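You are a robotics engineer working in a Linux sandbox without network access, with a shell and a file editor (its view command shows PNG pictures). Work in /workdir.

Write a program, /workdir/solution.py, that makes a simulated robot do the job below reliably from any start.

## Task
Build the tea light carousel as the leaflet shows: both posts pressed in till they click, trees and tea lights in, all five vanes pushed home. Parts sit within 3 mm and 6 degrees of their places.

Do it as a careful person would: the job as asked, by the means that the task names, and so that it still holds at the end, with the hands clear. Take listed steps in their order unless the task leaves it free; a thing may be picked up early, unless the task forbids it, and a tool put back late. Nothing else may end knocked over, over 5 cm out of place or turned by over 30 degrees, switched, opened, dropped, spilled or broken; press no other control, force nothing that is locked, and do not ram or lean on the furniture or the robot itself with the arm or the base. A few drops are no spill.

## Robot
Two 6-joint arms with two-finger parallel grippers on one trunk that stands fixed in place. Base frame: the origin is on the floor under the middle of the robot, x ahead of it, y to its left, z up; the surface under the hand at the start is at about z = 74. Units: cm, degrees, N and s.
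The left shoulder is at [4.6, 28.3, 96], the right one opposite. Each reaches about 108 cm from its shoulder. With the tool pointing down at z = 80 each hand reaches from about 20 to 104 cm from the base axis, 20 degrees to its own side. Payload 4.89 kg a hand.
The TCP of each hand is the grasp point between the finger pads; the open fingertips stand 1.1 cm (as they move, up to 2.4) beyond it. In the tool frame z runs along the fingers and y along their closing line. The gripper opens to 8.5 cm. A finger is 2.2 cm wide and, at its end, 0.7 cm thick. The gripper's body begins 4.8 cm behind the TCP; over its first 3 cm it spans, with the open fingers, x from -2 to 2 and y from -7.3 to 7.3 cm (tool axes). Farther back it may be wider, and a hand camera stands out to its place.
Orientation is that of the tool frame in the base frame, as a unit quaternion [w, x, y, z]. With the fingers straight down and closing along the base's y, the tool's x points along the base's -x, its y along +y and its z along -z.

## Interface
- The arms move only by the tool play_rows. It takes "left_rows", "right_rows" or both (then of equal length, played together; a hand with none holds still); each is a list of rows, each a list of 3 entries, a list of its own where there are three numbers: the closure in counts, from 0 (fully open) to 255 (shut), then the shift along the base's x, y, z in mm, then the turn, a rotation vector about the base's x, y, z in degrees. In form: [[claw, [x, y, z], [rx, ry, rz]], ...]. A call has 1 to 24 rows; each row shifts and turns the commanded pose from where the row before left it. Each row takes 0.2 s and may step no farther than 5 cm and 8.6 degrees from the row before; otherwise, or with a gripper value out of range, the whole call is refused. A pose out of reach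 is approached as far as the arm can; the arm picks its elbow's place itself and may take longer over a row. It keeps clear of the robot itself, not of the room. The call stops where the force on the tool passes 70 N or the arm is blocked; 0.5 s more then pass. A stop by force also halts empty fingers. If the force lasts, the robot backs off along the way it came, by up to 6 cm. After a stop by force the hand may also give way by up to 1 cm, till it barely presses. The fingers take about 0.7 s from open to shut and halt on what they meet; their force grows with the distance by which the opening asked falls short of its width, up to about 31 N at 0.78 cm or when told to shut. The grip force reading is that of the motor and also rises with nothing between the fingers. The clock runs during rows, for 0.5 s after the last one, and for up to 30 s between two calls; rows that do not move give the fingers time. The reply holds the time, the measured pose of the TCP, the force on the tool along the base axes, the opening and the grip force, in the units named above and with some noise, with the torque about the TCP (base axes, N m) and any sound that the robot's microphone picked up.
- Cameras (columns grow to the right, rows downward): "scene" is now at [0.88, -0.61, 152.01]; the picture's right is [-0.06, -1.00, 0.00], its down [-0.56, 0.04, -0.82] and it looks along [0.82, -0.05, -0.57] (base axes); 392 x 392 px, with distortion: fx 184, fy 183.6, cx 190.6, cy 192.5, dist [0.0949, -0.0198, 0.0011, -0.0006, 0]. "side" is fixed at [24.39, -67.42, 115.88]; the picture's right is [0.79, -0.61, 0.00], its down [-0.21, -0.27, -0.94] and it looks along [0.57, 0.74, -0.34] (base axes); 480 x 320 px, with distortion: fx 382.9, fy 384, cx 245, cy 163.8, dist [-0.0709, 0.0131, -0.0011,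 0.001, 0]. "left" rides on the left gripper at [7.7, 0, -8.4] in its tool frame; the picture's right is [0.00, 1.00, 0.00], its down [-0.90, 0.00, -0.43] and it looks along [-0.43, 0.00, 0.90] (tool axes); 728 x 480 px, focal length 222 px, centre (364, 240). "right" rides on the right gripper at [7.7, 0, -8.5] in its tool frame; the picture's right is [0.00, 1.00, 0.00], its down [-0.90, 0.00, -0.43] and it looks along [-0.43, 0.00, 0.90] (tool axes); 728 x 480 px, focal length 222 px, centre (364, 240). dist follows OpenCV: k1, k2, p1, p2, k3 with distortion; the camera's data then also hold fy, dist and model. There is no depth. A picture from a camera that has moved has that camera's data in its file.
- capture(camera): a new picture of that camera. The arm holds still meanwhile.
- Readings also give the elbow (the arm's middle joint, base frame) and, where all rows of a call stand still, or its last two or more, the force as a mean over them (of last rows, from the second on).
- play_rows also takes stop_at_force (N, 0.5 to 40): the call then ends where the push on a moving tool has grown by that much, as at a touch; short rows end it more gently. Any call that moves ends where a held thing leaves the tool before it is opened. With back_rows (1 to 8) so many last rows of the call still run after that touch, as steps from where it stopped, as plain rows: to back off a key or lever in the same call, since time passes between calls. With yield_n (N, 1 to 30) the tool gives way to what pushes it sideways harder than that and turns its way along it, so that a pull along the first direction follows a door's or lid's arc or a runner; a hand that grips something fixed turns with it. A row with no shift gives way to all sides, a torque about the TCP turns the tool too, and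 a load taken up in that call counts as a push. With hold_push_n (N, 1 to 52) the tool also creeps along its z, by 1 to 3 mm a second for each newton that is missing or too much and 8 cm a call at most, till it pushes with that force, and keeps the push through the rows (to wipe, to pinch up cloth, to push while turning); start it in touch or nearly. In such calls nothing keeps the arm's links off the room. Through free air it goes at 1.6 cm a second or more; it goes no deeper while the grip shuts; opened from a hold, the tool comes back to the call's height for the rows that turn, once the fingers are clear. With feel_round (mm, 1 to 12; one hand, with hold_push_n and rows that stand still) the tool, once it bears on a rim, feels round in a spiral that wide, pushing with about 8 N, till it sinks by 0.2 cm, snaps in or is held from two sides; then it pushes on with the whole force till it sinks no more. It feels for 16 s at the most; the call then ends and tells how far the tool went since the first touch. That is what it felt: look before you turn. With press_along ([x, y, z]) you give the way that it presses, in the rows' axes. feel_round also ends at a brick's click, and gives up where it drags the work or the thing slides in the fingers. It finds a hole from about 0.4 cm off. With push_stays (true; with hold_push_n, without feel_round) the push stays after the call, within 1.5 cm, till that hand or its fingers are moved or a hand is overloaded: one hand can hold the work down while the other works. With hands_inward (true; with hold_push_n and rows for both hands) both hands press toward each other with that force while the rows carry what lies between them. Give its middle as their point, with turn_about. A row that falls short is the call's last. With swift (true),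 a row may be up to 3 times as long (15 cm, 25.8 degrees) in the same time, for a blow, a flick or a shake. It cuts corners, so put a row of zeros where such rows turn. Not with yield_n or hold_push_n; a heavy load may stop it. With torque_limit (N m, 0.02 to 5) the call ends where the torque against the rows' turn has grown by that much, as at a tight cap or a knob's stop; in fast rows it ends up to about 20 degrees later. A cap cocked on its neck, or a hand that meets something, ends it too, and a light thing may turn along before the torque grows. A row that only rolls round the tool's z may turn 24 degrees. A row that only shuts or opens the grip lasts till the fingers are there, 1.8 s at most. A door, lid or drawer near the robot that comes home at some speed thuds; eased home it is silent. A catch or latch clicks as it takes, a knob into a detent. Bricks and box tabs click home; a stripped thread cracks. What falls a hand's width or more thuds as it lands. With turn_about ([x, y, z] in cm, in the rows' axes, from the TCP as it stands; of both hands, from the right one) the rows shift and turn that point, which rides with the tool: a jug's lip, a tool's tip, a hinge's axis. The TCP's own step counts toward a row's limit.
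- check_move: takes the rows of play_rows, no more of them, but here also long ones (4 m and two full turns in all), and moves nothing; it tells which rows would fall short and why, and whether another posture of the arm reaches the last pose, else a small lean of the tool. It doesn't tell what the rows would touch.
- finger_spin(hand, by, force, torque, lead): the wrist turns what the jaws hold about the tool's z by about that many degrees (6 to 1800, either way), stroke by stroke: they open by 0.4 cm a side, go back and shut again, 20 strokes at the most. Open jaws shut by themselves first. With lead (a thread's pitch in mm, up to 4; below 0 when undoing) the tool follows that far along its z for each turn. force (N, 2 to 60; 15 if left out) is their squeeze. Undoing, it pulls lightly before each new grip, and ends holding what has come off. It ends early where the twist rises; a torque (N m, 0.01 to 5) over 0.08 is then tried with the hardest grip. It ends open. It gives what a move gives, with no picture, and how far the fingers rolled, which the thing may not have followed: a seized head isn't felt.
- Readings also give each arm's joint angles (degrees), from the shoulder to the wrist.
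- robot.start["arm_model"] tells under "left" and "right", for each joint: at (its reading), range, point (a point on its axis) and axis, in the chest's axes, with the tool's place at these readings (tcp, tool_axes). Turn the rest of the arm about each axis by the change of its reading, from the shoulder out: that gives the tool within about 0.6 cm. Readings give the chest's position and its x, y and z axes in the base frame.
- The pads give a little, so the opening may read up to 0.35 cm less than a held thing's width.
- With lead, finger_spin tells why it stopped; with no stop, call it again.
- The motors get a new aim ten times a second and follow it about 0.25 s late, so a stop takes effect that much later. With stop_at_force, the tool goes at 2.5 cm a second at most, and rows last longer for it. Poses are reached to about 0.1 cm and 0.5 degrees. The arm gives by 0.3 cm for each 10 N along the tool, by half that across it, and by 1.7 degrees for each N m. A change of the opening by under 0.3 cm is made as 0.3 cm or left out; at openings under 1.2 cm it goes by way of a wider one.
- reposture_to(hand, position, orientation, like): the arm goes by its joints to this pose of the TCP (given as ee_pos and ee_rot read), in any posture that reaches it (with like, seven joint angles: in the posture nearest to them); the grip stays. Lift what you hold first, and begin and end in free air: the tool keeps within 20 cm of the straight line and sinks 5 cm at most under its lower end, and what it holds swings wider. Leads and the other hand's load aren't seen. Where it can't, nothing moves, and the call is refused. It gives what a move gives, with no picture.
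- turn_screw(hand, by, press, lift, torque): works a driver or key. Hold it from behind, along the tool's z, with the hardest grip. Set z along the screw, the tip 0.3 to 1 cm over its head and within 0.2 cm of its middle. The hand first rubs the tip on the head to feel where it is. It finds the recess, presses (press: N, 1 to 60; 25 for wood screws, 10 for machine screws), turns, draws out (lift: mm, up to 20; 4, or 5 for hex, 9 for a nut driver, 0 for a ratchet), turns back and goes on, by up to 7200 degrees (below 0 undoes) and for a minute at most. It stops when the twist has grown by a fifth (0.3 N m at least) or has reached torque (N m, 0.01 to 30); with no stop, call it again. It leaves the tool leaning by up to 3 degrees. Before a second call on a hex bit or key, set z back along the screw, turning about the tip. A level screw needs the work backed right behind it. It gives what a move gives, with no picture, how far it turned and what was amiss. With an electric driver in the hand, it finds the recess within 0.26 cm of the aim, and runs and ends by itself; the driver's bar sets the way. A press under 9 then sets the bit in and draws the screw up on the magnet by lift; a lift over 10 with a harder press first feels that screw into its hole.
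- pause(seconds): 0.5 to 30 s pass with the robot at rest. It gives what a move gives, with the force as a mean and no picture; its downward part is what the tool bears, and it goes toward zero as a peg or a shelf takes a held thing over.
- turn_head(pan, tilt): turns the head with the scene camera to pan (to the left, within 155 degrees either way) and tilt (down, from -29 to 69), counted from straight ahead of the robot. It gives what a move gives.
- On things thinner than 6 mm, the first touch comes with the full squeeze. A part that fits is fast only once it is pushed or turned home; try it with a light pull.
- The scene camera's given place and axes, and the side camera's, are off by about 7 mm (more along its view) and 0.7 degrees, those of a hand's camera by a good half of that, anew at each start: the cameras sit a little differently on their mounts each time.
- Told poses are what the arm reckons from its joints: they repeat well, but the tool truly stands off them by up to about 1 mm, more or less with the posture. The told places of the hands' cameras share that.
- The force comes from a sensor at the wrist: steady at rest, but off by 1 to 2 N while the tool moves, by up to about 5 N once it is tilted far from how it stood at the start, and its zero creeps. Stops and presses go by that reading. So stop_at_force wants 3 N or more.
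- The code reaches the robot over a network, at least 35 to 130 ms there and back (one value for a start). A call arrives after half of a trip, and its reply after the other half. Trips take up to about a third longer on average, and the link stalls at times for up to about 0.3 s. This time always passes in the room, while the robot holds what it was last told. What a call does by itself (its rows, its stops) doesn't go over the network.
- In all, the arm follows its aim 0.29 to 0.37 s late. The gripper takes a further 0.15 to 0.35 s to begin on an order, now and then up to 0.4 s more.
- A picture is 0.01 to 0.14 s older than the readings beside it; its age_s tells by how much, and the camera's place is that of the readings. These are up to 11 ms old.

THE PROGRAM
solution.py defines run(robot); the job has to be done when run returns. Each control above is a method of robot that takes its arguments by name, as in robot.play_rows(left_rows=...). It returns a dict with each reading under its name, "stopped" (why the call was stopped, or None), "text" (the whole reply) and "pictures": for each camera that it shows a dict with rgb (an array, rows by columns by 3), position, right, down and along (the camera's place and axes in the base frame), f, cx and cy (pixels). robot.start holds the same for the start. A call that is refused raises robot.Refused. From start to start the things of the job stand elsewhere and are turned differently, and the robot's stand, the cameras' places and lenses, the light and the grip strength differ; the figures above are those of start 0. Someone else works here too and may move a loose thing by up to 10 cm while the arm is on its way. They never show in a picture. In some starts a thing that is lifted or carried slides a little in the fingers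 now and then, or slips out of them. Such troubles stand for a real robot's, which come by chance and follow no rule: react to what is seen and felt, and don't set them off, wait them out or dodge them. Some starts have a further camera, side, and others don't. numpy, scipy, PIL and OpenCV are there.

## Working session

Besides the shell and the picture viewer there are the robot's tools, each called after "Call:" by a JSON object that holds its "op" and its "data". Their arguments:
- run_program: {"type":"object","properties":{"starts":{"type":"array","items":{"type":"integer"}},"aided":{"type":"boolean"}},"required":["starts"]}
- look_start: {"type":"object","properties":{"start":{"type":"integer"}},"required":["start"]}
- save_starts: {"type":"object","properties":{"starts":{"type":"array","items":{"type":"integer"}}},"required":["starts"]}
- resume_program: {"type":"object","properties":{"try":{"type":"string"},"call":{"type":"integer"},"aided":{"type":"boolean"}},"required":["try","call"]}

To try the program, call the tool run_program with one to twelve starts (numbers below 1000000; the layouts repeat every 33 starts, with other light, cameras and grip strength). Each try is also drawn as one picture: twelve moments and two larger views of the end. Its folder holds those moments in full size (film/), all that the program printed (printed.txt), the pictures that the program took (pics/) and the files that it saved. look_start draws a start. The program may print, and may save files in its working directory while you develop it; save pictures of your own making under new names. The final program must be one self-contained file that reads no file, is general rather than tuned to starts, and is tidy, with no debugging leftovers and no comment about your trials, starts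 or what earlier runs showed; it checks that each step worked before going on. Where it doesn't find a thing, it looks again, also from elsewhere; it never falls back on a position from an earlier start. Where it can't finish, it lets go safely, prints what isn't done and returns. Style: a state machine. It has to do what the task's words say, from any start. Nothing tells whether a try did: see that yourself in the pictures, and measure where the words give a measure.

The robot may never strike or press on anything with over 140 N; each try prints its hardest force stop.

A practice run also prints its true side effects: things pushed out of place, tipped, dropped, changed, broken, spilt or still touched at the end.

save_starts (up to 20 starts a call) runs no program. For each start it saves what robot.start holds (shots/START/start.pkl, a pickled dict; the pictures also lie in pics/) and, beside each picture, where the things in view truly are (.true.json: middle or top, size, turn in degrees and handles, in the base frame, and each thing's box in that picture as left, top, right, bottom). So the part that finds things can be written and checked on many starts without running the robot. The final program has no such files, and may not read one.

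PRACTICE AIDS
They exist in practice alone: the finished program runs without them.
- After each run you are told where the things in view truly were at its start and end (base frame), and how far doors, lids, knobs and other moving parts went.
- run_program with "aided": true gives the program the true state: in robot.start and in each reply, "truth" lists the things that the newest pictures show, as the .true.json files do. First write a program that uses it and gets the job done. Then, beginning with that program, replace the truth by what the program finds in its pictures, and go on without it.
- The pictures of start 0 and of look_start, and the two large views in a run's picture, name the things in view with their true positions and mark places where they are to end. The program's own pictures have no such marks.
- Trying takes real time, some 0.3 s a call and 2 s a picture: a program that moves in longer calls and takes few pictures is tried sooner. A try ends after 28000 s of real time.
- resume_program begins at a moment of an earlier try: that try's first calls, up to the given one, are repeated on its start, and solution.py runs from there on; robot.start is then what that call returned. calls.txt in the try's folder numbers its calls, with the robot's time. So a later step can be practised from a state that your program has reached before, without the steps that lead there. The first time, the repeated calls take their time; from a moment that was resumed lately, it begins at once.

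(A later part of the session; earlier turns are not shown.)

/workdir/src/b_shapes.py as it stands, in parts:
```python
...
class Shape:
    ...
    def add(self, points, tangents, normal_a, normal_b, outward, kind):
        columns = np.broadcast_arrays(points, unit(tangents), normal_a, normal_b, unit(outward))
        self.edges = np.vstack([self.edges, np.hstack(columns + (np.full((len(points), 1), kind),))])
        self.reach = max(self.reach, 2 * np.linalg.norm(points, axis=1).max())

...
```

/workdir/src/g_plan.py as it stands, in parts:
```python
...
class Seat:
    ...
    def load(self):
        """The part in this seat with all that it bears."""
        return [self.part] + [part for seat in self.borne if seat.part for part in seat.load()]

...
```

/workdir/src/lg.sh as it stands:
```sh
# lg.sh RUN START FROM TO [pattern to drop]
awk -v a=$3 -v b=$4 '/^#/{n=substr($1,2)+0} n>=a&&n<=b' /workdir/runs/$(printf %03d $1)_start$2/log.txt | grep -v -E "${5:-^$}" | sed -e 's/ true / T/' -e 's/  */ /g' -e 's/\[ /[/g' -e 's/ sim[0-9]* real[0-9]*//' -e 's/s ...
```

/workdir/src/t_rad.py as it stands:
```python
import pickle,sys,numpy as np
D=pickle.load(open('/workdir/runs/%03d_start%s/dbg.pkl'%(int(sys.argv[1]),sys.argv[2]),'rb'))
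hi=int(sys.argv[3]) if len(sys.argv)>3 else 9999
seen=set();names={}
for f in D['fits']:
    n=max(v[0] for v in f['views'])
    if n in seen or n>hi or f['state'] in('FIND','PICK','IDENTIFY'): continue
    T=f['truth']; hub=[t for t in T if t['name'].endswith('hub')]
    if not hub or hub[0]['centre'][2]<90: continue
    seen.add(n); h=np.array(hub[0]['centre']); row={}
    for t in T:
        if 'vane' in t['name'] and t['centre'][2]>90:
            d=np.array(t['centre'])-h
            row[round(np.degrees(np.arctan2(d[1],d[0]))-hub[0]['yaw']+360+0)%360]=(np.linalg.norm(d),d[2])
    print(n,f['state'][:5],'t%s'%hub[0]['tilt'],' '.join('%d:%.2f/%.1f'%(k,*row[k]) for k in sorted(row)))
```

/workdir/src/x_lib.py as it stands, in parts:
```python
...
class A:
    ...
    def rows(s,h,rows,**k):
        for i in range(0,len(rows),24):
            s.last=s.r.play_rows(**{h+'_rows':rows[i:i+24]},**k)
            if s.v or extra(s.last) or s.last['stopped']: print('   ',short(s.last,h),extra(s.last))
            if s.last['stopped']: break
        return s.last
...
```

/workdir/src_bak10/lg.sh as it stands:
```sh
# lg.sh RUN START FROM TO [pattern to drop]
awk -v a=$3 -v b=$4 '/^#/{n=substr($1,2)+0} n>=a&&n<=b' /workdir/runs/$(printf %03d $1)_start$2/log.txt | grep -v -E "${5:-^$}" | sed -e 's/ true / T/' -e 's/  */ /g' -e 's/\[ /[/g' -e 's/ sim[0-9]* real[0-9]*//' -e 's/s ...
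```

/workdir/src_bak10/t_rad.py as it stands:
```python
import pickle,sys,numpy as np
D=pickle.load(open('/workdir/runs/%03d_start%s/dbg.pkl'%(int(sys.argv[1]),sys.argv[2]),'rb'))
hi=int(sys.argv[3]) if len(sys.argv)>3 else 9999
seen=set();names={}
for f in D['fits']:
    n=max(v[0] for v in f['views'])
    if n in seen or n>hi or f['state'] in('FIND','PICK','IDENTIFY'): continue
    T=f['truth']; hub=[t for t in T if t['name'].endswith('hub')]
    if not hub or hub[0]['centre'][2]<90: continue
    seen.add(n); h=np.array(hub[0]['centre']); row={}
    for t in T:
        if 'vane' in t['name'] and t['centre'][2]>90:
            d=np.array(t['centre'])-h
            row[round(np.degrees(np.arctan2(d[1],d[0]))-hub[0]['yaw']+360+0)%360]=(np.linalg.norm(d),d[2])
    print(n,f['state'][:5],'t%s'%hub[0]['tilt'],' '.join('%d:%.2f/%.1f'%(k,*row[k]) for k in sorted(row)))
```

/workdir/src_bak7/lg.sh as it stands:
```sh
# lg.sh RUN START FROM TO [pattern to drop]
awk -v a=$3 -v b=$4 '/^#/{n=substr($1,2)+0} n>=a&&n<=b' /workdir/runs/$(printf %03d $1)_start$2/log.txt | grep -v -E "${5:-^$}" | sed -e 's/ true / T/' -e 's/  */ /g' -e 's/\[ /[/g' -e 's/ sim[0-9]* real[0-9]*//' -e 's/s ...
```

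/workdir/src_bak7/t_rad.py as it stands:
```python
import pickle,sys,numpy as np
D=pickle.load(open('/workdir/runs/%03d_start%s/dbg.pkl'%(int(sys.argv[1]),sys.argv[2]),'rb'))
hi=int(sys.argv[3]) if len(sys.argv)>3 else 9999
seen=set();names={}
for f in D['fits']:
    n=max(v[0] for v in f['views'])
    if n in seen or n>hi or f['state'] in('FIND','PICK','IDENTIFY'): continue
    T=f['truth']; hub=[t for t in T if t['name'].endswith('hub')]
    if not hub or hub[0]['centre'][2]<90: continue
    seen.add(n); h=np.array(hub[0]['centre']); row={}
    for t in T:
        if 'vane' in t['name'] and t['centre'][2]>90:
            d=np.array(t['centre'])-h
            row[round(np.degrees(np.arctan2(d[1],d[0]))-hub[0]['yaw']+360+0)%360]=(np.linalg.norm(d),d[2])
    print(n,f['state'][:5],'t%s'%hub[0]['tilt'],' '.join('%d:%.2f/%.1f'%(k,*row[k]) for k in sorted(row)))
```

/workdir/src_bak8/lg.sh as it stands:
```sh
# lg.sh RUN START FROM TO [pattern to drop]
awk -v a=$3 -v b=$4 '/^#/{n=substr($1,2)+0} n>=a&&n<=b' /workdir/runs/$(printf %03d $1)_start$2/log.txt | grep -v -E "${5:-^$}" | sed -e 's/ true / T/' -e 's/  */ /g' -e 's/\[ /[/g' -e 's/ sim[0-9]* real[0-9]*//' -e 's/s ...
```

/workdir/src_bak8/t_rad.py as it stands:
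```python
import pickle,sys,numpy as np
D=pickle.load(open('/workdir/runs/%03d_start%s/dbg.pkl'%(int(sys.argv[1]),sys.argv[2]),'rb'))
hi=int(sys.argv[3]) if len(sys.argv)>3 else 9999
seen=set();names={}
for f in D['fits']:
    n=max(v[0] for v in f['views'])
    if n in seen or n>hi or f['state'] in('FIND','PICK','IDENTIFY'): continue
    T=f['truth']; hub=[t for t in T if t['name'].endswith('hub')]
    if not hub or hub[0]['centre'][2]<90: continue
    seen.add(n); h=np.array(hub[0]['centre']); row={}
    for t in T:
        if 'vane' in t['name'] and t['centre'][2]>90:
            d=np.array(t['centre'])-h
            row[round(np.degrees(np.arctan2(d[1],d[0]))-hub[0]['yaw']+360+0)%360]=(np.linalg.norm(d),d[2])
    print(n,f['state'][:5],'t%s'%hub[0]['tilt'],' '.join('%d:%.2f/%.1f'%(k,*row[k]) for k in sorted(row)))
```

Call:
{"op": "run_program", "data": {"starts": [31,35,36,37,39,57], "aided": true}}

```text
start 31: the program ran to its end; ended at 845 s after 350 calls; force stops 0; side effects: none; picture: runs/056_start31/film.png
truly, at the start (base frame, cm): carousel turntable middle [82.4, 16.1, 76.5], turned -166.0 degrees; wooden tree middle [94.3, 34.0, 77.5], turned 166.0 degrees; beeswax tea light middle [64.6, -31.0, 75.7], turned -115.0 degrees; wooden tree middle [77.6, 28.3, 77.5], turned -40.0 degrees; beeswax tea light middle [89.7, -36.6, 75.7], turned 98.0 degrees; carousel bridge middle [64.7, -4.0, 75.4], turned 86.0 degrees; carousel spindle middle [90.4, 26.0, 82.4], turned -90.0 degrees; carousel hub middle [78.4, -16.5, 75.9], turned -90.0 degrees; carousel vane middle [89.7, -17.5, 75.7], turned 0.0 degrees; carousel vane middle [89.7, -24.5, 75.7], turned 0.0 degrees; carousel vane middle [89.7, -31.5, 75.7], turned 0.0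 degrees; carousel vane middle [78.7, -24.5, 75.7], turned 0.0 degrees; carousel vane middle [78.7, -31.5, 75.7], turned 0.0 degrees; carousel post middle [90.4, 33.0, 81.7], turned -90.0 degrees; carousel post middle [90.4, 19.0, 81.7], turned -90.0 degrees; carousel project board middle [80.4, 0.0, 75.1], turned -90.0 degrees
truly, at the end (base frame, cm): carousel turntable middle [83.9, -0.1, 78.6], turned -79.0 degrees; wooden tree middle [94.3, 34.0, 77.5], turned 166.0 degrees; beeswax tea light middle [64.6, -31.0, 75.7], turned -115.0 degrees; wooden tree middle [84.5, -2.9, 80.5], turned -84.0 degrees; beeswax tea light middle [89.7, -36.6, 75.7], turned 98.0 degrees; carousel bridge middle [64.7, -4.0, 75.4], turned 86.0 degrees; carousel spindle middle [90.4, 26.0, 82.4], turned -90.0 degrees; carousel hub middle [78.4, -16.5, 75.9], turned -90.0 degrees; carousel vane middle [89.7, -17.5, 75.7], turned 0.0 degrees; carousel vane middle [89.7, -24.5, 75.7], turned 0.0 degrees; carousel vane middle [89.7, -31.5, 75.7], turned 0.0 degrees; carousel vane middle [78.7, -24.5, 75.7], turned 0.0 degrees; carousel vane middle [78.7, -31.5, 75.7], turned 0.0 degrees; carousel post middle [90.4, 33.0, 81.7], turned -90.0 degrees; carousel post middle [90.4, 19.0, 81.7], turned -90.0 degrees; carousel base middle [83.9, 0.0, 76.4], turned -90.0 degrees
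miss turntable; miss turntable; miss turntable; miss turntable; PICK: the fingers met something on their way to the tree
PICK: the fingers met something on their way to the tree
SHOVE: the tree cannot be gripped where it lies
SHOVE: the tree cannot be gripped where it lies
SHOVE: the tree cannot be gripped where it lies
SHOVE: the tree cannot be gripped where it lies
too long
calls 350 sim 844 real 1943

start 35: the program ran to its end; ended at 2128 s after 1139 calls; force stops 0; side effects: none; picture: runs/056_start35/film.png
truly, at the start (base frame, cm): carousel turntable middle [80.6, 15.4, 76.5], turned 97.0 degrees; wooden tree middle [89.1, 36.7, 77.5], turned -107.0 degrees; beeswax tea light middle [71.4, -10.4, 75.7], turned 1.0 degrees; wooden tree middle [77.2, 26.5, 77.5], turned 171.0 degrees; beeswax tea light middle [68.4, -31.0, 75.7], turned -139.0 degrees; carousel bridge middle [65.1, 9.6, 75.4], turned 108.0 degrees; carousel spindle middle [90.4, 26.0, 82.4], turned -90.0 degrees; carousel hub middle [78.2, -14.6, 75.9], turned 136.0 degrees; carousel vane middle [89.7, -17.5, 75.7], turned 0.0 degrees; carousel vane middle [89.7, -24.5, 75.7], turned 0.0 degrees; carousel vane middle [89.7, -31.5, 75.7], turned 0.0 degrees; carousel vane middle [78.7, -24.5, 75.7], turned 0.0 degrees; carousel vane middle [78.7, -31.5, 75.7], turned 0.0 degrees; carousel post middle [90.4, 33.0, 81.7], turned -90.0 degrees; carousel post middle [90.4, 19.0, 81.7], turned -90.0 degrees
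truly, at the end (base frame, cm): carousel turntable middle [83.9, 0.0, 78.6], turned 84.0 degrees; wooden tree middle [84.2, 2.8, 80.5], turned -127.0 degrees; beeswax tea light middle [77.0, -0.1, 77.7], turned 7.0 degrees; wooden tree middle [83.6, -2.9, 80.5], turned 133.0 degrees; beeswax tea light middle [90.8, 0.0, 77.7], turned -115.0 degrees; carousel bridge middle [84.0, 0.0, 88.4], turned 90.0 degrees; carousel spindle middle [84.0, 0.0, 86.2], turned -129.0 degrees; carousel hub middle [84.1, 0.1, 93.4], turned -85.0 degrees; carousel vane middle [84.5, -5.3, 93.2], turned -87.0 degrees; carousel vane middle [89.4, -1.2, 93.1], turned -15.0 degrees; carousel vane middle [79.1, -1.9, 93.3], turned -159.0 degrees; carousel vane middle [80.7, 4.3, 93.2], turned 129.0 degrees; carousel vane middle [87.0, 4.7, 93.1], turned 57.0 degrees; carousel post middle [83.9, -7.2, 82.4], turned -113.0 degrees; carousel post middle [83.9, 7.2, 82.4], turned -101.0 degrees
TRANSPORT: the light slipped out of the fingers
miss light; miss light; miss light; miss light; miss light; miss light; miss light; miss light; miss light; miss light; miss light; miss light; miss light; miss light; miss light; miss light; miss light; miss light; miss light; miss light; miss light; miss light; miss light; miss light; miss light; miss light; miss bridge; miss bridge; PICK: the fingers did not close on the spindle as they should
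miss vane; TRANSPORT: the vane slipped out of the fingers
TRANSPORT: the vane slipped out of the fingers
FIND: the vane is not where it was
the carousel is built
calls 1139 sim 2128 real 4848

start 36: the program ran to its end; ended at 1743 s after 838 calls; force stops 0; side effects: none; picture: runs/056_start36/film.png
truly, at the start (base frame, cm): carousel turntable middle [87.4, 11.9, 76.5], turned 141.0 degrees; wooden tree middle [89.7, 36.3, 74.9], turned -172.0 degrees; beeswax tea light middle [69.7, -37.5, 75.7], turned 143.0 degrees; wooden tree middle [79.2, 22.5, 77.5], turned 79.0 degrees; beeswax tea light middle [86.0, -42.4, 75.6], turned -12.0 degrees; carousel bridge middle [69.7, -0.2, 75.4], turned -92.0 degrees; carousel spindle middle [95.4, 21.0, 82.4], turned -90.0 degrees; carousel hub middle [82.7, -18.5, 75.9], turned 176.0 degrees; carousel vane middle [94.7, -22.5, 75.7], turned 0.0 degrees; carousel vane middle [94.7, -29.5, 75.7], turned 0.0 degrees; carousel vane middle [94.7, -36.5, 75.7], turned 0.0 degrees; carousel vane middle [83.7, -29.5, 75.7], turned 0.0 degrees; carousel vane middle [83.7, -36.5, 75.7], turned 0.0 degrees; carousel post middle [95.4, 28.0, 81.7], turned -90.0 degrees; carousel post middle [95.4, 14.0, 81.7], turned -90.0 degrees
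truly, at the end (base frame, cm): carousel turntable middle [88.9, -5.0, 78.6], turned 86.0 degrees; wooden tree middle [89.1, -2.2, 80.5], turned -16.0 degrees; beeswax tea light middle [95.8, -5.1, 77.7], turned 168.0 degrees; wooden tree middle [88.8, -7.9, 80.5], turned 91.0 degrees; beeswax tea light middle [82.1, -5.0, 77.7], turned 26.0 degrees; carousel bridge middle [88.8, -5.0, 88.4], turned -90.0 degrees; carousel spindle middle [88.9, -5.0, 86.2], turned -126.0 degrees; carousel hub middle [88.9, -4.9, 93.4], turned 67.0 degrees; carousel vane middle [91.1, 0.0, 92.7], turned 65.0 degrees; carousel vane middle [94.3, -5.3, 93.3], turned -4.0 degrees; carousel vane middle [87.1, 0.0, 78.1], turned -175.0 degrees; carousel vane middle [84.8, -1.2, 92.9], turned 138.0 degrees; carousel vane middle [88.7, 1.8, 89.3], turned 84.0 degrees; carousel post middle [88.9, -12.2, 82.4], turned -113.0 degrees; carousel post middle [88.9, 2.2, 82.4], turned -102.0 degrees; carousel project board middle [85.4, -5.0, 75.1], turned -90.0 degrees
miss spindle; miss spindle; miss spindle; SHOVE: the vane cannot be gripped where it lies
SHOVE: the vane cannot be gripped where it lies
SHOVE: the vane cannot be gripped where it lies
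SHOVE: the vane cannot be gripped where it lies
too long
calls 838 sim 1743 real 3969

start 37: the program ran to its end; ended at 1461 s after 718 calls; force stops 0; side effects: none; picture: runs/056_start37/film.png
truly, at the start (base frame, cm): carousel turntable middle [74.4, 14.0, 76.8], turned -90.0 degrees; wooden tree middle [73.2, 27.8, 77.5], turned 141.0 degrees; beeswax tea light middle [64.3, -26.6, 75.7], turned -17.0 degrees; wooden tree middle [82.2, 15.4, 77.5], turned 119.0 degrees; beeswax tea light middle [92.9, -44.3, 74.8], turned 150.0 degrees; carousel bridge middle [65.4, -10.9, 75.4], turned 76.0 degrees; carousel spindle middle [90.4, 21.0, 82.4], turned -90.0 degrees; carousel hub middle [79.9, -22.5, 75.9], turned -70.0 degrees; carousel vane middle [89.7, -22.5, 75.7], turned 0.0 degrees; carousel vane middle [89.7, -29.5, 75.7], turned 0.0 degrees; carousel vane middle [89.7, -36.5, 75.7], turned 0.0 degrees; carousel vane middle [78.7, -29.5, 75.7], turned 0.0 degrees; carousel vane middle [78.7, -36.5, 75.7], turned 0.0 degrees; carousel post middle [90.4, 28.0, 81.7], turned -90.0 degrees; carousel post middle [90.4, 14.0, 81.7], turned -90.0 degrees
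truly, at the end (base frame, cm): carousel turntable middle [83.9, -5.0, 78.6], turned -87.0 degrees; wooden tree middle [84.1, -7.9, 80.5], turned 115.0 degrees; beeswax tea light middle [90.7, -4.9, 77.7], turned -6.0 degrees; wooden tree middle [83.7, -2.1, 80.5], turned 116.0 degrees; beeswax tea light middle [76.9, -5.0, 77.7], turned -174.0 degrees; carousel bridge middle [83.8, -4.9, 88.4], turned 90.0 degrees; carousel spindle middle [83.8, -4.9, 86.2], turned -101.0 degrees; carousel hub middle [83.6, -4.8, 93.4], turned 54.0 degrees; carousel vane middle [88.7, -6.4, 93.4], turned -18.0 degrees; carousel vane middle [78.5, -6.3, 93.1], turned -164.0 degrees; carousel vane middle [80.6, -0.3, 93.0], turned 124.0 degrees; carousel vane middle [83.5, -10.1, 93.3], turned -92.0 degrees; carousel vane middle [87.0, -0.4, 93.2], turned 51.0 degrees; carousel post middle [83.9, -12.2, 82.4], turned -114.0 degrees; carousel post middle [83.9, 2.2, 82.4], turned -102.0 degrees
FIND: the light is not where it was
miss light; miss vane; miss vane; miss vane; miss vane; the carousel is built
calls 718 sim 1461 real 3340

start 39: the program ran to its end; ended at 1395 s after 657 calls; force stops 0; side effects: none; picture: runs/056_start39/film.png
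truly, at the start (base frame, cm): carousel turntable middle [82.6, 15.9, 76.7], turned -88.0 degrees; wooden tree middle [77.9, 31.7, 77.5], turned -118.0 degrees; beeswax tea light middle [68.8, -27.9, 75.7], turned -14.0 degrees; wooden tree middle [80.1, 23.2, 75.8], turned -97.0 degrees; beeswax tea light middle [87.8, -43.7, 75.3], turned -156.0 degrees; carousel bridge middle [67.8, 11.5, 75.2], turned 94.0 degrees; carousel spindle middle [95.4, 21.0, 82.4], turned -90.0 degrees; carousel hub middle [83.4, -21.5, 75.9], turned -90.0 degrees; carousel vane middle [94.7, -22.5, 75.7], turned 0.0 degrees; carousel vane middle [94.7, -29.5, 75.7], turned 0.0 degrees; carousel vane middle [94.7, -36.5, 75.7], turned 0.0 degrees; carousel vane middle [83.7, -29.5, 75.7], turned 0.0 degrees; carousel vane middle [83.7, -36.5, 75.7], turned 0.0 degrees; carousel post middle [95.4, 28.0, 81.7], turned -90.0 degrees; carousel post middle [95.4, 14.0, 81.7], turned -90.0 degrees
truly, at the end (base frame, cm): carousel turntable middle [88.9, -5.0, 78.6], turned -97.0 degrees; wooden tree middle [88.6, -7.9, 80.5], turned -147.0 degrees; beeswax tea light middle [95.7, -5.1, 77.7], turned -2.0 degrees; wooden tree middle [89.3, -2.1, 80.5], turned -160.0 degrees; beeswax tea light middle [82.1, -5.1, 77.7], turned -129.0 degrees; carousel bridge middle [88.9, -5.0, 88.4], turned 90.0 degrees; carousel spindle middle [88.9, -5.0, 86.2], turned -131.0 degrees; carousel hub middle [88.8, -5.1, 93.4], turned 53.0 degrees; carousel vane middle [94.0, -6.8, 93.3], turned -18.0 degrees; carousel vane middle [88.7, -10.4, 93.2], turned -93.0 degrees; carousel vane middle [83.6, -6.5, 93.2], turned -165.0 degrees; carousel vane middle [92.2, -0.7, 93.2], turned 51.0 degrees;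 carousel vane middle [85.8, -0.5, 93.1], turned 123.0 degrees; carousel post middle [88.9, -12.2, 82.4], turned -114.0 degrees; carousel post middle [88.9, 2.2, 82.4], turned -102.0 degrees
PICK: the fingers met something on their way to the spindle
miss hub; the carousel is built
calls 657 sim 1395 real 3229

start 57: the program ran to its end; ended at 1632 s after 765 calls; force stops 0; side effects: none; picture: runs/056_start57/film.png
truly, at the start (base frame, cm): carousel turntable middle [79.4, 14.0, 76.8], turned -90.0 degrees; wooden tree middle [83.5, 28.8, 77.5], turned -74.0 degrees; beeswax tea light middle [69.5, -37.3, 75.7], turned 33.0 degrees; wooden tree middle [91.8, 22.7, 76.3], turned -123.0 degrees; beeswax tea light middle [83.4, -43.1, 75.4], turned -2.0 degrees; carousel bridge middle [69.3, -7.6, 75.4], turned -95.0 degrees; carousel spindle middle [95.4, 21.0, 82.4], turned -90.0 degrees; carousel hub middle [83.5, -18.9, 75.9], turned -179.0 degrees; carousel vane middle [94.7, -22.5, 75.7], turned 0.0 degrees; carousel vane middle [94.7, -29.5, 75.7], turned 0.0 degrees; carousel vane middle [94.7, -36.5, 75.7], turned 0.0 degrees; carousel vane middle [83.7, -29.5, 75.7], turned 0.0 degrees; carousel vane middle [83.7, -36.5, 75.7], turned 0.0 degrees; carousel post middle [95.4, 28.0, 81.7], turned -90.0 degrees; carousel post middle [95.4, 14.0, 81.7], turned -90.0 degrees
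truly, at the end (base frame, cm): carousel turntable middle [88.9, -5.0, 78.6], turned -88.0 degrees; wooden tree middle [88.8, -2.1, 80.5], turned -117.0 degrees; beeswax tea light middle [95.7, -5.0, 77.7], turned 57.0 degrees; wooden tree middle [89.0, -7.9, 80.5], turned -74.0 degrees; beeswax tea light middle [81.9, -5.1, 77.7], turned 40.0 degrees; carousel bridge middle [88.8, -5.1, 88.4], turned -90.0 degrees; carousel spindle middle [88.7, -5.1, 86.2], turned -154.0 degrees; carousel hub middle [88.6, -5.3, 93.4], turned -18.0 degrees; carousel vane middle [93.7, -7.0, 93.3], turned -19.0 degrees; carousel vane middle [88.5, -10.7, 93.1], turned -92.0 degrees; carousel vane middle [83.4, -6.8, 93.1], turned -164.0 degrees; carousel vane middle [91.8, -0.9, 93.4], turned 53.0 degrees; carousel vane middle [85.5, -0.8, 93.2], turned 124.0 degrees; carousel post middle [88.8, -12.2, 82.4], turned -114.0 degrees; carousel post middle [88.8, 2.2, 82.4], turned -102.0 degrees
PICK: the fingers met something on their way to the spindle
miss vane; miss vane; miss vane; the carousel is built
calls 765 sim 1632 real 3626
```

```bash
cd /workdir/src; python3 t_rad.py 56 36; grep -n "thud" ../runs/056_start36/log.txt | cut -c1-140; grep -E "^#[0-9]+ [A-Z]" ../runs/056_start36/log.txt | awk '{printf "%s %s; ", $1,$2}' | sed 's/.*\(#5[0-9][0-9] CHOOSE.*#5[0-9][0-9] CHOOSE\)/\1/' | cut -c1-1500
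```

```text
407 ALIGN t0 
416 CHECK t0 
420 AIM t0 
433 ALIGN t0 71:7.75/0.0
462 CHECK t4 71:5.34/-0.5
466 AIM t4 71:5.34/-0.5
479 ALIGN t4 71:5.34/-0.5 144:7.63/-0.2
510 CHECK t5 70:5.31/-0.6 145:5.33/-0.3
514 AIM t5 70:5.31/-0.6 145:5.33/-0.3
528 ALIGN t5 70:5.31/-0.6 145:5.33/-0.3 217:7.70/0.4
554 CHECK t5 71:5.47/-0.6 143:5.40/-0.6 216:5.46/0.0
558 AIM t5 71:5.47/-0.6 143:5.40/-0.6 216:5.46/0.0
571 ALIGN t5 71:5.47/-0.6 143:5.40/-0.6 216:5.46/-0.1 288:7.69/0.6
599 CHECK t5 71:5.44/-0.2 144:5.46/-0.7 216:5.42/-0.6 288:5.39/0.0
603 AIM t5 71:5.44/-0.2 144:5.46/-0.7 216:5.42/-0.6 288:5.39/0.0
616 ALIGN t5 0:7.79/0.6 71:5.44/-0.2 144:5.46/-0.7 217:5.51/-0.6 288:5.39/0.1
643 CHECK t4 1:5.37/-0.5 70:5.71/-0.4 287:5.41/-0.3
647 INSPE t4 1:5.37/-0.5 70:5.71/-0.4 287:5.41/-0.3
651 INSPE t4 1:5.37/-0.5 70:5.71/-0.4 287:5.41/-0.3
655 INSPE t4 1:5.37/-0.5 70:5.71/-0.4 287:5.41/-0.3
659 INSPE t4 1:5.37/-0.5 70:5.71/-0.4 287:5.41/-0.3
663 INSPE t4 1:5.37/-0.5 70:5.71/-0.4 287:5.41/-0.3
667 INSPE t4 1:5.37/-0.5 70:5.71/-0.4 287:5.41/-0.3
720 GAUGE t5 0:5.48/-0.6 71:5.56/-0.4 288:5.51/-0.3
726 AIM t5 0:5.48/-0.6 71:5.56/-0.4 288:5.51/-0.3
743 CHECK t5 71:5.55/-0.5 289:5.42/-0.1 359:5.42/-0.7
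569:    #625 r 3 [91.81, -11.32, 95.49] [0.63, 0.75, -0.72] w 3.6  heard: thud
#554 CHOOSE; #554 AIM; #558 FIND; #562 PICK; #568 TRANSPORT; #569 ALIGN; #571 FIND_SLOT; #580 EASE_IN; #586 TURN_HUB; #592 RELEASE; #595 CHECK; #599 CHOOSE; #599 AIM; #603 FIND; #607 PICK; #613 TRANSPORT; #614 ALIGN; #616 FIND_SLOT; #624 EASE_IN; #631 TURN_HUB; #636 RELEASE; #639 CHECK; #643 CHOOSE; #643 INSPECT; #667 SURVEY; #693 IDENTIFY; #693 CHOOSE; #693 PUSH_HOME; #716 GAUGE; #720 CHOOSE; #722 AIM; #726 PICK; #730 TURN_HUB; #736 RELEASE; #739 CHECK; #743 CHOOSE; #744 FIND; #748 SHOVE; #748 RECOVER; #748 SURVEY; #773 IDENTIFY; #773 CHOOSE; #774 FIND; #778 SHOVE; #778 RECOVER; #778 SURVEY; #803 IDENTIFY; #803 CHOOSE; #804 FIND; #808 SHOVE; #808 RECOVER; #808 SURVEY; #833 IDENTIFY; #833 CHOOSE; #834 FIND; #838 SHOVE; 
```

```bash
cd /workdir/src; bash lg.sh 56 36 614 643 'best base' 130; python3 t_tab.py 56 35 36 37 39 57
```

```text
#614 ALIGN  f202 fit vane v[616] s0.75 [92.8 -11.24 93.93] t29.9 y-57 d[0.02 -0.04 -0.02] r0.2 T[92.9 -11.3 94. ] t29 y-58.0
 f203 best hub v[616] s0.64 [88.7 -4.72 93.34] t4.5 y159 d[-0.03 -0.05 -0. ] r0.0 T[88.8 -4.7 93.4] t5 y-58.0
 target [92.25 -11.95 95.55] way [0.53 -0.84 0.08]
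#616 FIND_SLOT  #617 r 5 [92.32, -12.2, 95.63] [0.74, 0.89, -0.8] w 3.6 
 T#618 d-0.14 z0.03 s-0.02 F(0.1 -0.1 0.1)
 T#619 d0.01 z0.05 s-0.03 F(0.2 -0.1 0.0)
 T#620 d0.13 z-0.03 s-0.06 F(0.3 0.1 0.2)
 T#621 d0.21 z-0.03 s-0.01 F(0.2 0.2 0.3)
 T#622 d0.33 z-0.02 s-0.01 F(0.0 0.0 0.2)
 T#623 d0.47 z0.00 s-0.05 F(0.4 -0.1 -0.1)
 T#624 d0.63 z0.01 s-0.05 F(0.2 -0.1 0.3)
#624 EASE_IN  #625 r 3 [91.81, -11.32, 95.49] [0.63, 0.75, -0.72] w 3.6 heard: thud
 T#625 d0.77 z0.00 s-0.04 F(0.1 -0.2 0.1)
 T#626 d0.84 z0.03 s0.00 F(-0.0 -0.2 0.1)
 T#627 d0.97 z0.02 s0.00 F(0.3 -0.4 0.1)
 T#628 d1.11 z0.01 s-0.01 F(0.3 -0.1 -0.0)
 T#629 d1.27 z0.04 s-0.04 F(0.2 -0.1 -0.2)
 T#630 d1.41 z0.07 s-0.04 F(0.2 0.4 -0.1)
 T#631 d1.49 z0.00 s0.02 F(1.7 -0.2 0.2)
#631 TURN_HUB  #632 r 20 [95.04, -7.84, 94.9] [0.7, 1.01, -1.02] w 3.6 
 #633 r 3 [94.94, -7.83, 94.94] [0.97, 0.91, -0.99] w 3.6 
 #634 r 3 [94.85, -7.82, 94.9] [1.19, 0.84, -0.86] w 3.6 
 #635 r 3 [94.77, -7.71, 94.91] [2.12, 0.8, -0.83] w 3.6 
 #636 r 4 [95.04, -7.75, 94.93] [1.3, 1.1, -1.1] w 3.6 
#636 RELEASE #639 CHECK  f205 best hub+5 v[641, 643] s0.47 [88.97 -5. 93.37] t0.4 y-163 d[-0.06 -0.09 -0.01] r0.6 T[89. -5. 93.4] 
 f206 fit vane v[641, 643] s0.78 [94.05 -6.59 92.93] t30.9 y-17 d[0.04 0.23 -0.26] r4.7 T[94.1 -6.6 92.9] t30 y-17.0
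 f207 settle vane v[641, 643] s0.78 [94.05 -6.6 92.94] t32.3 y-16 d[0.04 0.22 -0.25] r5.5 T[94.1 -6.6 92.9] t30 y-17.0
#643 CHOOSE  plan right vane [94.01 -6.82 93.19] -> [90.17 -5.41 93.37] cost 1.7 pitch 6
#643 INSPECT  f209 best turntable+2 v[645, 647] s0.72 [88.87 -4.98 78.54] t0.4 y87 d[0.02 0.01 -0. ] r0.4 T[88.9 -5. 78.6] t0 y86.
 f210 fit tree v[645, 647] s0.81 [88.7 -7.85 80.53] t0.7 y87 d[0.01 0.02 0.01] r0.3 T[88.8 -7.9 80.5] t0 y91.0
 f211 fit tree v[645, 647] s0.79 [89. -2.11 80.55] t0.8 y87 d[-0.01 -0.03 0.03] r0.4 T[89.1 -2.2 80.5] t0 y-17.0
 f212 fit light v[645, 647] s0.62 [81.96 -4.88 78.06] t0.0 y0 d[0.01 0.09 -0. ] r0.0 T[82.1 -5. 77.7] t0 y26.0
 f213 fit light v[645, 647] s0.64 [95.92 -4.94 78.07] t0.0 y0 d[0.17 -0.01 -0. ] r0.0 T[95.8 -5.1 77.7] t0 y168.0
 f215 best hub+5 v[649, 651] s0.38 [88.96 -4.94 93.35] t1.3 y-163 d[0.15 0.06 -0.05] r1.7 T[89. -5. 93.4] t4 y-18.0
 f216 best vane v[649, 651] s0.23 [82.9 -6.8 92.72] t26.7 y-162 d[-0.91 -0.36 -0.55] r6.5 T[88.9 -10.4 93.1] t26 y-92.0
 f217 best vane v[649, 651] s0.76 [88.8 -10.38 93.11] t29.6 y-92 d[-0.01 -0.08 -0.05] r2.2 T[88.9 -10.4 93.1] t26 y-92.0
 f218 best vane v[649, 651] s0.69 [94.09 -6.53 92.88] t30.4 y-17 d[0.09 0.21 -0.16] r3.3 T[94.1 -6.6 92.9] t30 y-17.0
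 f219 best vane v[649, 651] s0.73 [92.42 -0.41 92.9 ] t33.8 y52 d[0.19 0.29 -0.18] r3.0 T[92.5 -0.5 93. ] t34 y52.0
 f220 best vane v[649, 651] s0.12 [85.26 -0.14 93.52] t29.1 y124 d[-0.67 0.37 0.31] r3.6 T[88.7 1.8 89.3] t0 y84.0
 f221 fit hub v[649, 651] s0.52 [88.97 -4.95 93.41] t1.3 y-163 d[0. -0.01 0.06] r0.0 T[89. -5. 93.4] t4 y-18.0
 f222 best vane v[649, 651] s0.23 [82.9 -6.8 92.74] t26.9 y-162 d[-0.92 -0.34 -0.59] r6.7 T[88.9 -10.4 93.1] t26 y-92.0
 f223 best vane v[649, 651] s0.76 [88.8 -10.38 93.12] t29.6 y-92 d[-0.01 -0.07 -0.1 ] r2.4 T[88.9 -10.4 93.1] t26 y-92.0
 f224 best vane v[649, 651] s0.69 [94.09 -6.54 92.89] t30.5 y-17 d[0.08 0.22 -0.21] r3.4 T[94.1 -6.6 92.9] t30 y-17.0
 f225 best vane v[649, 651] s0.73 [92.42 -0.41 92.9 ] t33.7 y52 d[0.18 0.3 -0.23] r3.0 T[92.5 -0.5 93. ] t34 y52.0
 f226 best vane v[649, 651] s0.13 [85.41 -0.34 93.38] t30.1 y124 d[-0.53 0.18 0.11] r2.5 T[88.7 1.8 89.3] t0 y84.0
 f227 fit hub v[649, 651] s0.53 [88.96 -4.95 93.41] t1.3 y-163 d[-0. -0. 0.] r0.0 T[89. -5. 93.4] t4 y-18.0
 f229 best hub+5 v[653, 655] s0.42 [88.98 -4.93 93.41] t1.3 y-162 d[0.01 0.03 0.06] r0.3 T[89. -5. 93.4] t4 y-18.0
 f230 fit vane v[653, 655] s0.13 [83.85 -6.54 93.52] t29.9 y-164 d[0.01 -0.08 0.2 ] r2.6 T[88.9 -10.4 93.1] t26 y-92.0
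 f231 settle vane v[653, 655] s0.26 [83.38 -6.92 92.67] t51.3 y-158 d[0.46 -0.11 -0.06] r24.8 T[88.9 -10.4 93.1] t26 y-92.0
 f233 best hub+5 v[657, 659] s0.45 [88.99 -4.94 93.37] t1.2 y-163 d[-0.01 0. 0. ] r0.1 T[89. -5. 93.4] t4 y-18.0
 f234 fit vane v[657, 659] s0.17 [84.04 -6.87 92.81] t28.0 y-160 d[0.19 -0.4 -0.46] r6.9 T[88.9 -10.4 93.1] t26 y-92.0
 f235 settle vane v[657, 659] s0.24 [82.66 -6.49 93.62] t12.1 y177 d[-0.28 0.31 0.95] r42.7 T[88.9 -10.4 93.1] t26 y-92.0
 f237 best hub+4 v[661, 663] s0.47 [89. -4.96 93.4 ] t1.7 y-163 d[0.03 0. 0.01] r0.6 T[89. -5. 93.4] t4 y-18.0
 f238 best hub+4 v[661, 663] s0.39 [88.85 -4.97 93.45] t5.2 y124 d[-0.15 -0.02 0.05] r3.6 T[89. -5. 93.4] t4 y-18.0
 f239 best hub v[661, 663] s0.53 [88.95 -4.94 93.38] t3.5 y-163 d[-0.05 0.02 -0.02] r1.8 T[89. -5. 93.4] t4 y-18.0
 f240 fit vane v[661, 663] s0.28 [85.89 -0.46 93.28] t34.0 y124 d[-0.02 0.06 -0.13] r2.0 T[88.7 1.8 89.3] t0 y84.0
 f241 settle vane v[661, 663] s0.29 [86.1 -0.35 93.02] t36.2 y128 d[0.72 -0.02 -0.52] r6.4 T[88.7 1.8 89.3] t0 y84.0
 f243 best hub+4 v[665, 667] s0.55 [89. -4.96 93.39] t1.3 y-163 d[0.02 -0. 0.02] r2.2 T[89. -5. 93.4] t4 y-18.0
 f244 best hub+4 v[665, 667] s0.44 [89.01 -4.98 93.37] t6.6 y123 d[0.01 -0.02 -0.01] r5.7 T[89. -5. 93.4] t4 y-18.0
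 f245 best hub v[665, 667] s0.53 [88.97 -4.94 93.36] t2.6 y-163 d[-0.03 0.01 -0.03] r1.5 T[89. -5. 93.4] t4 y-18.0
 f246 fit vane v[665, 667] s0.25 [85.89 -0.45 93.19] t30.5 y123 d[-0.05 0.07 -0.18] r2.2 T[88.7 1.8 89.3] t0 y84.0
 f247 settle vane v[665, 667] s0.32 [86.16 -0.48 92.05] t8.7 y120 d[0.74 -0.15 -1.44] r28.2 T[88.7 1.8 89.3] t0 y84.0
START 35
  #651 v0.81 t30.3/30 dy0 h0.55 t0.2/0 dy0 | n16 press1 max1.6 | 1st d1.74 z0.08 s-0.04 | end d1.74 z0.08 s-0.04 F(1.6 0.2 0.3) TURN
  #701 v0.63 t33.4/33 dy2 h0.65 t3.5/4 dy0 | n6 press1 max2.9 | 1st d0.46 z0.02 s-0.03 | end d0.46 z0.02 s-0.03 F(2.9 -0.8 0.2) WITH
  #812 v0.73 t33.9/33 dy1 h0.66 t3.8/4 dy0 | n16 press2 max2.2 | 1st d1.57 z0.06 s-0.02 | end d1.59 z0.06 s0.01 F(1.4 0.9 0.7) TURN
  #861 v0.73 t34.1/34 dy0 h0.69 t4.4/5 dy0 | n16 press1 max1.6 | 1st d1.63 z0.02 s-0.12 | end d1.63 z0.02 s-0.12 F(1.6 0.2 0.4) TURN
  #911 v0.73 t32.0/30 dy0 h0.65 t4.8/5 dy0 | n15 press1 max1.8 | 1st d1.59 z0.02 s-0.02 | end d1.59 z0.02 s-0.02 F(1.8 0.1 -0.8) TURN
  #1020 v0.79 t30.8/148 dy0 h0.66 t5.2/6 dy0 | n14 press1 max2.7 | 1st d1.44 z0.11 s0.06 | end d1.44 z0.11 s0.06 F(2.7 0.1 -0.5) TURN
START 36
  #433 v0.80 t30.0/28 dy0 h0.52 t0.7/0 dy0 | n14 press1 max2.1 | 1st d1.48 z0.07 s0.05 | end d1.48 z0.07 s0.05 F(2.1 0.5 -0.0) TURN
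  #479 v0.69 t33.9/32 dy1 h0.66 t4.2/4 dy0 | n16 press1 max1.9 | 1st d1.78 z0.04 s-0.09 | end d1.78 z0.04 s-0.09 F(1.9 0.6 0.7) TURN
  #528 v0.73 t33.3/35 dy0 h0.63 t3.9/5 dy1 | n12 press1 max1.5 | 1st d1.29 z0.10 s-0.01 | end d1.29 z0.10 s-0.01 F(1.5 0.5 0.1) TURN
  #571 v0.73 t30.8/29 dy0 h0.72 t4.5/5 dy0 | n14 press1 max2.0 | 1st d1.44 z0.10 s0.03 | end d1.44 z0.10 s0.03 F(2.0 0.0 -0.1) TURN
  #616 v0.75 t29.9/29 dy1 h0.64 t4.5/5 dy1 | n14 press1 max1.7 | 1st d1.49 z0.00 s0.02 | end d1.49 z0.00 s0.02 F(1.7 -0.2 0.2) TURN THUD
START 37
  #424 v0.80 t29.9/30 dy0 h0.69 t0.1/0 dy0 | n17 press1 max2.3 | 1st d1.78 z0.04 s-0.03 | end d1.78 z0.04 s-0.03 F(2.3 -0.1 0.3) TURN
  #473 v0.75 t33.7/33 dy2 h0.73 t3.9/4 dy1 | n6 press1 max1.9 | 1st d0.41 z0.00 s-0.02 | end d0.41 z0.00 s-0.02 F(1.9 -0.0 0.2) WITH
  #488 v0.66 t34.0/33 dy3 h0.74 t3.7/4 dy0 | n5 press1 max1.4 | 1st d0.31 z0.03 s0.01 | end d0.31 z0.03 s0.01 F(1.4 0.0 0.5) WITH
  #502 v0.75 t33.4/32 dy1 h0.76 t3.4/4 dy0 | n20 press5 max2.7 | 1st d0.36 z0.56 s-0.04 | end d1.65 z0.29 s-0.03 F(2.0 0.2 0.0) TURN
  #558 v0.73 t33.7/33 dy1 h0.69 t4.8/5 dy1 | n6 press1 max2.3 | 1st d0.44 z0.05 s-0.10 | end d0.44 z0.05 s-0.10 F(2.3 -0.4 0.1) WITH
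  #573 v0.73 t33.6/33 dy2 h0.72 t4.9/5 dy0 | n4 press1 max2.6 | 1st d0.20 z0.03 s-0.08 | end d0.20 z0.03 s-0.08 F(2.6 -0.3 -0.2) WITH
  #586 v0.73 t34.1/34 dy1 h0.70 t5.5/5 dy0 | n13 press1 max1.3 | 1st d1.38 z0.33 s-0.01 | end d1.38 z0.33 s-0.01 F(1.3 -0.2 -0.3) TURN
  #635 v0.77 t30.2/30 dy0 h0.75 t4.6/5 dy0 | n15 press1 max2.2 | 1st d1.52 z0.04 s-0.07 | end d1.52 z0.04 s-0.07 F(2.2 0.0 -0.1) TURN
  #682 v0.81 t29.4/29 dy-1 h0.70 t5.5/6 dy0 | n14 press1 max2.6 | 1st d1.47 z0.08 s-0.03 | end d1.47 z0.08 s-0.03 F(2.6 -0.4 0.1) TURN
START 39
  #426 v0.79 t29.9/30 dy0 h0.59 t0.5/0 dy0 | n18 press1 max2.7 | 1st d1.86 z0.04 s0.08 | end d1.86 z0.04 s0.08 F(2.7 -0.2 0.9) TURN
  #476 v0.75 t33.4/34 dy0 h0.70 t3.7/4 dy1 | n16 press1 max2.0 | 1st d1.78 z-0.05 s-0.04 | end d1.78 z-0.05 s-0.04 F(2.0 0.4 0.7) TURN
  #525 v0.77 t33.3/33 dy0 h0.69 t3.8/5 dy2 | n17 press2 max1.4 | 1st d0.69 z0.11 s-0.02 | end d1.71 z0.04 s0.08 F(1.4 -0.1 0.1) TURN
  #575 v0.78 t30.9/30 dy0 h0.67 t5.3/6 dy0 | n14 press1 max1.7 | 1st d1.50 z0.10 s-0.04 | end d1.50 z0.10 s-0.04 F(1.7 0.4 0.4) TURN
  #621 v0.80 t29.5/29 dy0 h0.62 t5.5/6 dy0 | n14 press1 max1.4 | 1st d1.44 z0.10 s0.09 | end d1.44 z0.10 s0.09 F(1.4 0.1 -0.1) TURN
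START 57
  #448 v0.76 t30.1/31 dy1 h0.61 t0.3/0 dy-1 | n18 press1 max1.8 | 1st d1.82 z0.07 s-0.11 | end d1.82 z0.07 s-0.11 F(1.8 -0.2 0.9) TURN
  #499 v0.76 t34.0/35 dy0 h0.65 t3.9/4 dy1 | n7 press1 max2.9 | 1st d0.51 z0.13 s-0.04 | end d0.51 z0.13 s-0.04 F(2.9 -0.3 0.6) WITH
  #515 v0.76 t33.0/34 dy0 h0.68 t3.0/4 dy2 | n16 press1 max1.9 | 1st d1.68 z0.02 s0.07 | end d1.68 z0.02 s0.07 F(1.9 0.8 0.5) TURN
  #567 v0.78 t33.5/33 dy1 h0.68 t4.5/5 dy0 | n16 press1 max2.7 | 1st d1.74 z0.03 s-0.02 | end d1.74 z0.03 s-0.02 F(2.7 -0.4 1.1) TURN
  #614 v0.79 t32.2/31 dy0 h0.66 t6.3/6 dy0 | n4 press1 max2.3 | 1st d0.20 z0.03 s0.02 | end d0.20 z0.03 s0.02 F(2.3 -0.4 0.1) WITH
  #627 v0.76 t32.7/32 dy0 h0.66 t5.5/6 dy0 | n3 press1 max1.3 | 1st d0.09 z0.02 s-0.00 | end d0.09 z0.02 s-0.00 F(1.3 -0.1 -0.0) WITH
  #639 v0.76 t33.4/33 dy0 h0.66 t5.3/6 dy1 | n23 press10 max2.6 | 1st d0.17 z0.42 s-0.00 | end d1.15 z-0.13 s-0.10 F(1.4 0.7 0.5) TURN
  #698 v0.81 t30.6/30 dy0 h0.59 t2.9/3 dy-1 | n16 press1 max2.4 | 1st d1.65 z0.05 s-0.02 | end d1.65 z0.05 s-0.02 F(2.4 0.2 0.0) TURN
```

```bash
cd /workdir/src; cat > t_creep.py <<'EOF'
import pickle,sys,numpy as np,glob,os
for d in sorted(glob.glob('/workdir/runs/04[578]_*')+glob.glob('/workdir/runs/05[126]_*')):
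    if not os.path.exists(d+'/dbg.pkl'): continue
    D=pickle.load(open(d+'/dbg.pkl','rb')); seen=set(); rows=[]
    for f in D['fits']:
        n=max(v[0] for v in f['views'])
        if n in seen or f['state'] not in('AIM','CHECK'): continue
        T=f['truth']; hub=[t for t in T if t['name'].endswith('hub')]
        if not hub or hub[0]['centre'][2]<90: continue
        seen.add(n); h=np.array(hub[0]['centre']); row={}
        for t in T:
            if 'vane' in t['name'] and t['centre'][2]>91:
                dd=np.array(t['centre'])-h
                row[round((np.degrees(np.arctan2(dd[1],dd[0]))-hub[0]['yaw'])/72)%5]=np.linalg.norm(dd)
        rows.append((f['state'],n,row,hub[0]['tilt']))
    out=''
    for a,b in zip(rows,rows[1:]):
        if a[0]=='AIM' and b[0]=='CHECK' and len(a[2])>=2:
            ch=[(b[2].get(k,9)-v) for k,v in a[2].items()]
            out+=' | n%d(%dc) '%(len(a[2])+1,b[1]-a[1])+' '.join('X' if c>2 else '%.0f'%(c*10) for c in sorted(ch)[::-1][:2])
    if out: print(d.split('/')[-1],out)
EOF
python3 t_creep.py
```

```text
045_start1  | n3(40c) 1 1 | n4(42c) 1 0 | n5(40c) 2 1
045_start10  | n3(51c) 1 0 | n4(50c) 1 -0 | n5(40c) 1 1
045_start11  | n3(44c) 1 -0 | n4(42c) 1 0 | n5(41c) X 4 | n5(18c) 1 0
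045_start22  | n3(42c) 0 -0 | n4(42c) 1 1 | n5(43c) 1 1
047_start12  | n3(42c) 1 1 | n4(49c) 1 0 | n5(49c) 3 1
047_start13  | n3(70c) 0 -0 | n4(121c) 0 -0 | n5(43c) 3 2
047_start14  | n3(43c) -0 -1 | n4(47c) 1 1 | n5(39c) 0 -0
047_start15  | n3(44c) 1 0 | n4(45c) 1 0 | n5(40c) 2 1
047_start7  | n3(45c) 1 1 | n4(43c) 0 0 | n5(96c) 2 1
047_start8  | n3(42c) 0 0 | n4(41c) 0 -0 | n5(40c) 1 0
048_start16  | n3(40c) 0 -1 | n4(42c) 1 1 | n5(42c) 3 3
048_start17  | n3(44c) 1 -0 | n4(80c) 1 1 | n5(42c) 2 1
048_start18  | n3(44c) 1 -0 | n4(43c) 0 0 | n5(40c) 1 0
048_start20  | n3(40c) 1 -2 | n4(41c) 2 0 | n5(39c) 2 1
048_start21  | n3(42c) 1 0 | n4(45c) 1 0 | n5(48c) 2 1
051_start19  | n3(63c) 1 1
051_start25  | n3(41c) 1 1 | n4(40c) -0 -0 | n5(41c) 1 1
051_start26  | n3(44c) 1 1 | n4(41c) 0 -1 | n5(44c) 1 0
051_start28  | n3(53c) 0 -1 | n4(41c) 1 -0 | n5(108c) X 6
051_start29  | n3(44c) -0 -1 | n4(68c) 1 1 | n5(41c) 1 1
052_start19  | n3(43c) 1 1 | n4(61c) 0 0 | n5(41c) 2 1
052_start27  | n3(44c) 1 0 | n4(42c) 0 -0 | n5(40c) 4 3
052_start28  | n3(54c) 1 0 | n4(39c) 2 1 | n5(40c) 3 2
052_start30  | n3(42c) 2 1 | n4(92c) 0 0 | n5(66c) X X | n4(47c) 0 -0 | n5(17c) 2 0
052_start52  | n3(44c) 0 -0 | n4(42c) 1 0 | n5(90c) 1 1
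056_start35  | n3(45c) -0 -1 | n4(44c) 4 3 | n5(45c) 1 0
056_start36  | n3(40c) 2 1 | n4(41c) 1 -0 | n5(40c) X X | n4(17c) -0 -1
056_start37  | n3(68c) 1 -0 | n4(44c) 0 -0 | n5(40c) 1 1
056_start39  | n3(45c) 1 -1 | n4(43c) -0 -0 | n5(40c) 2 1
056_start57  | n3(44c) 1 1 | n4(76c) 0 0 | n5(42c) 1 0
```

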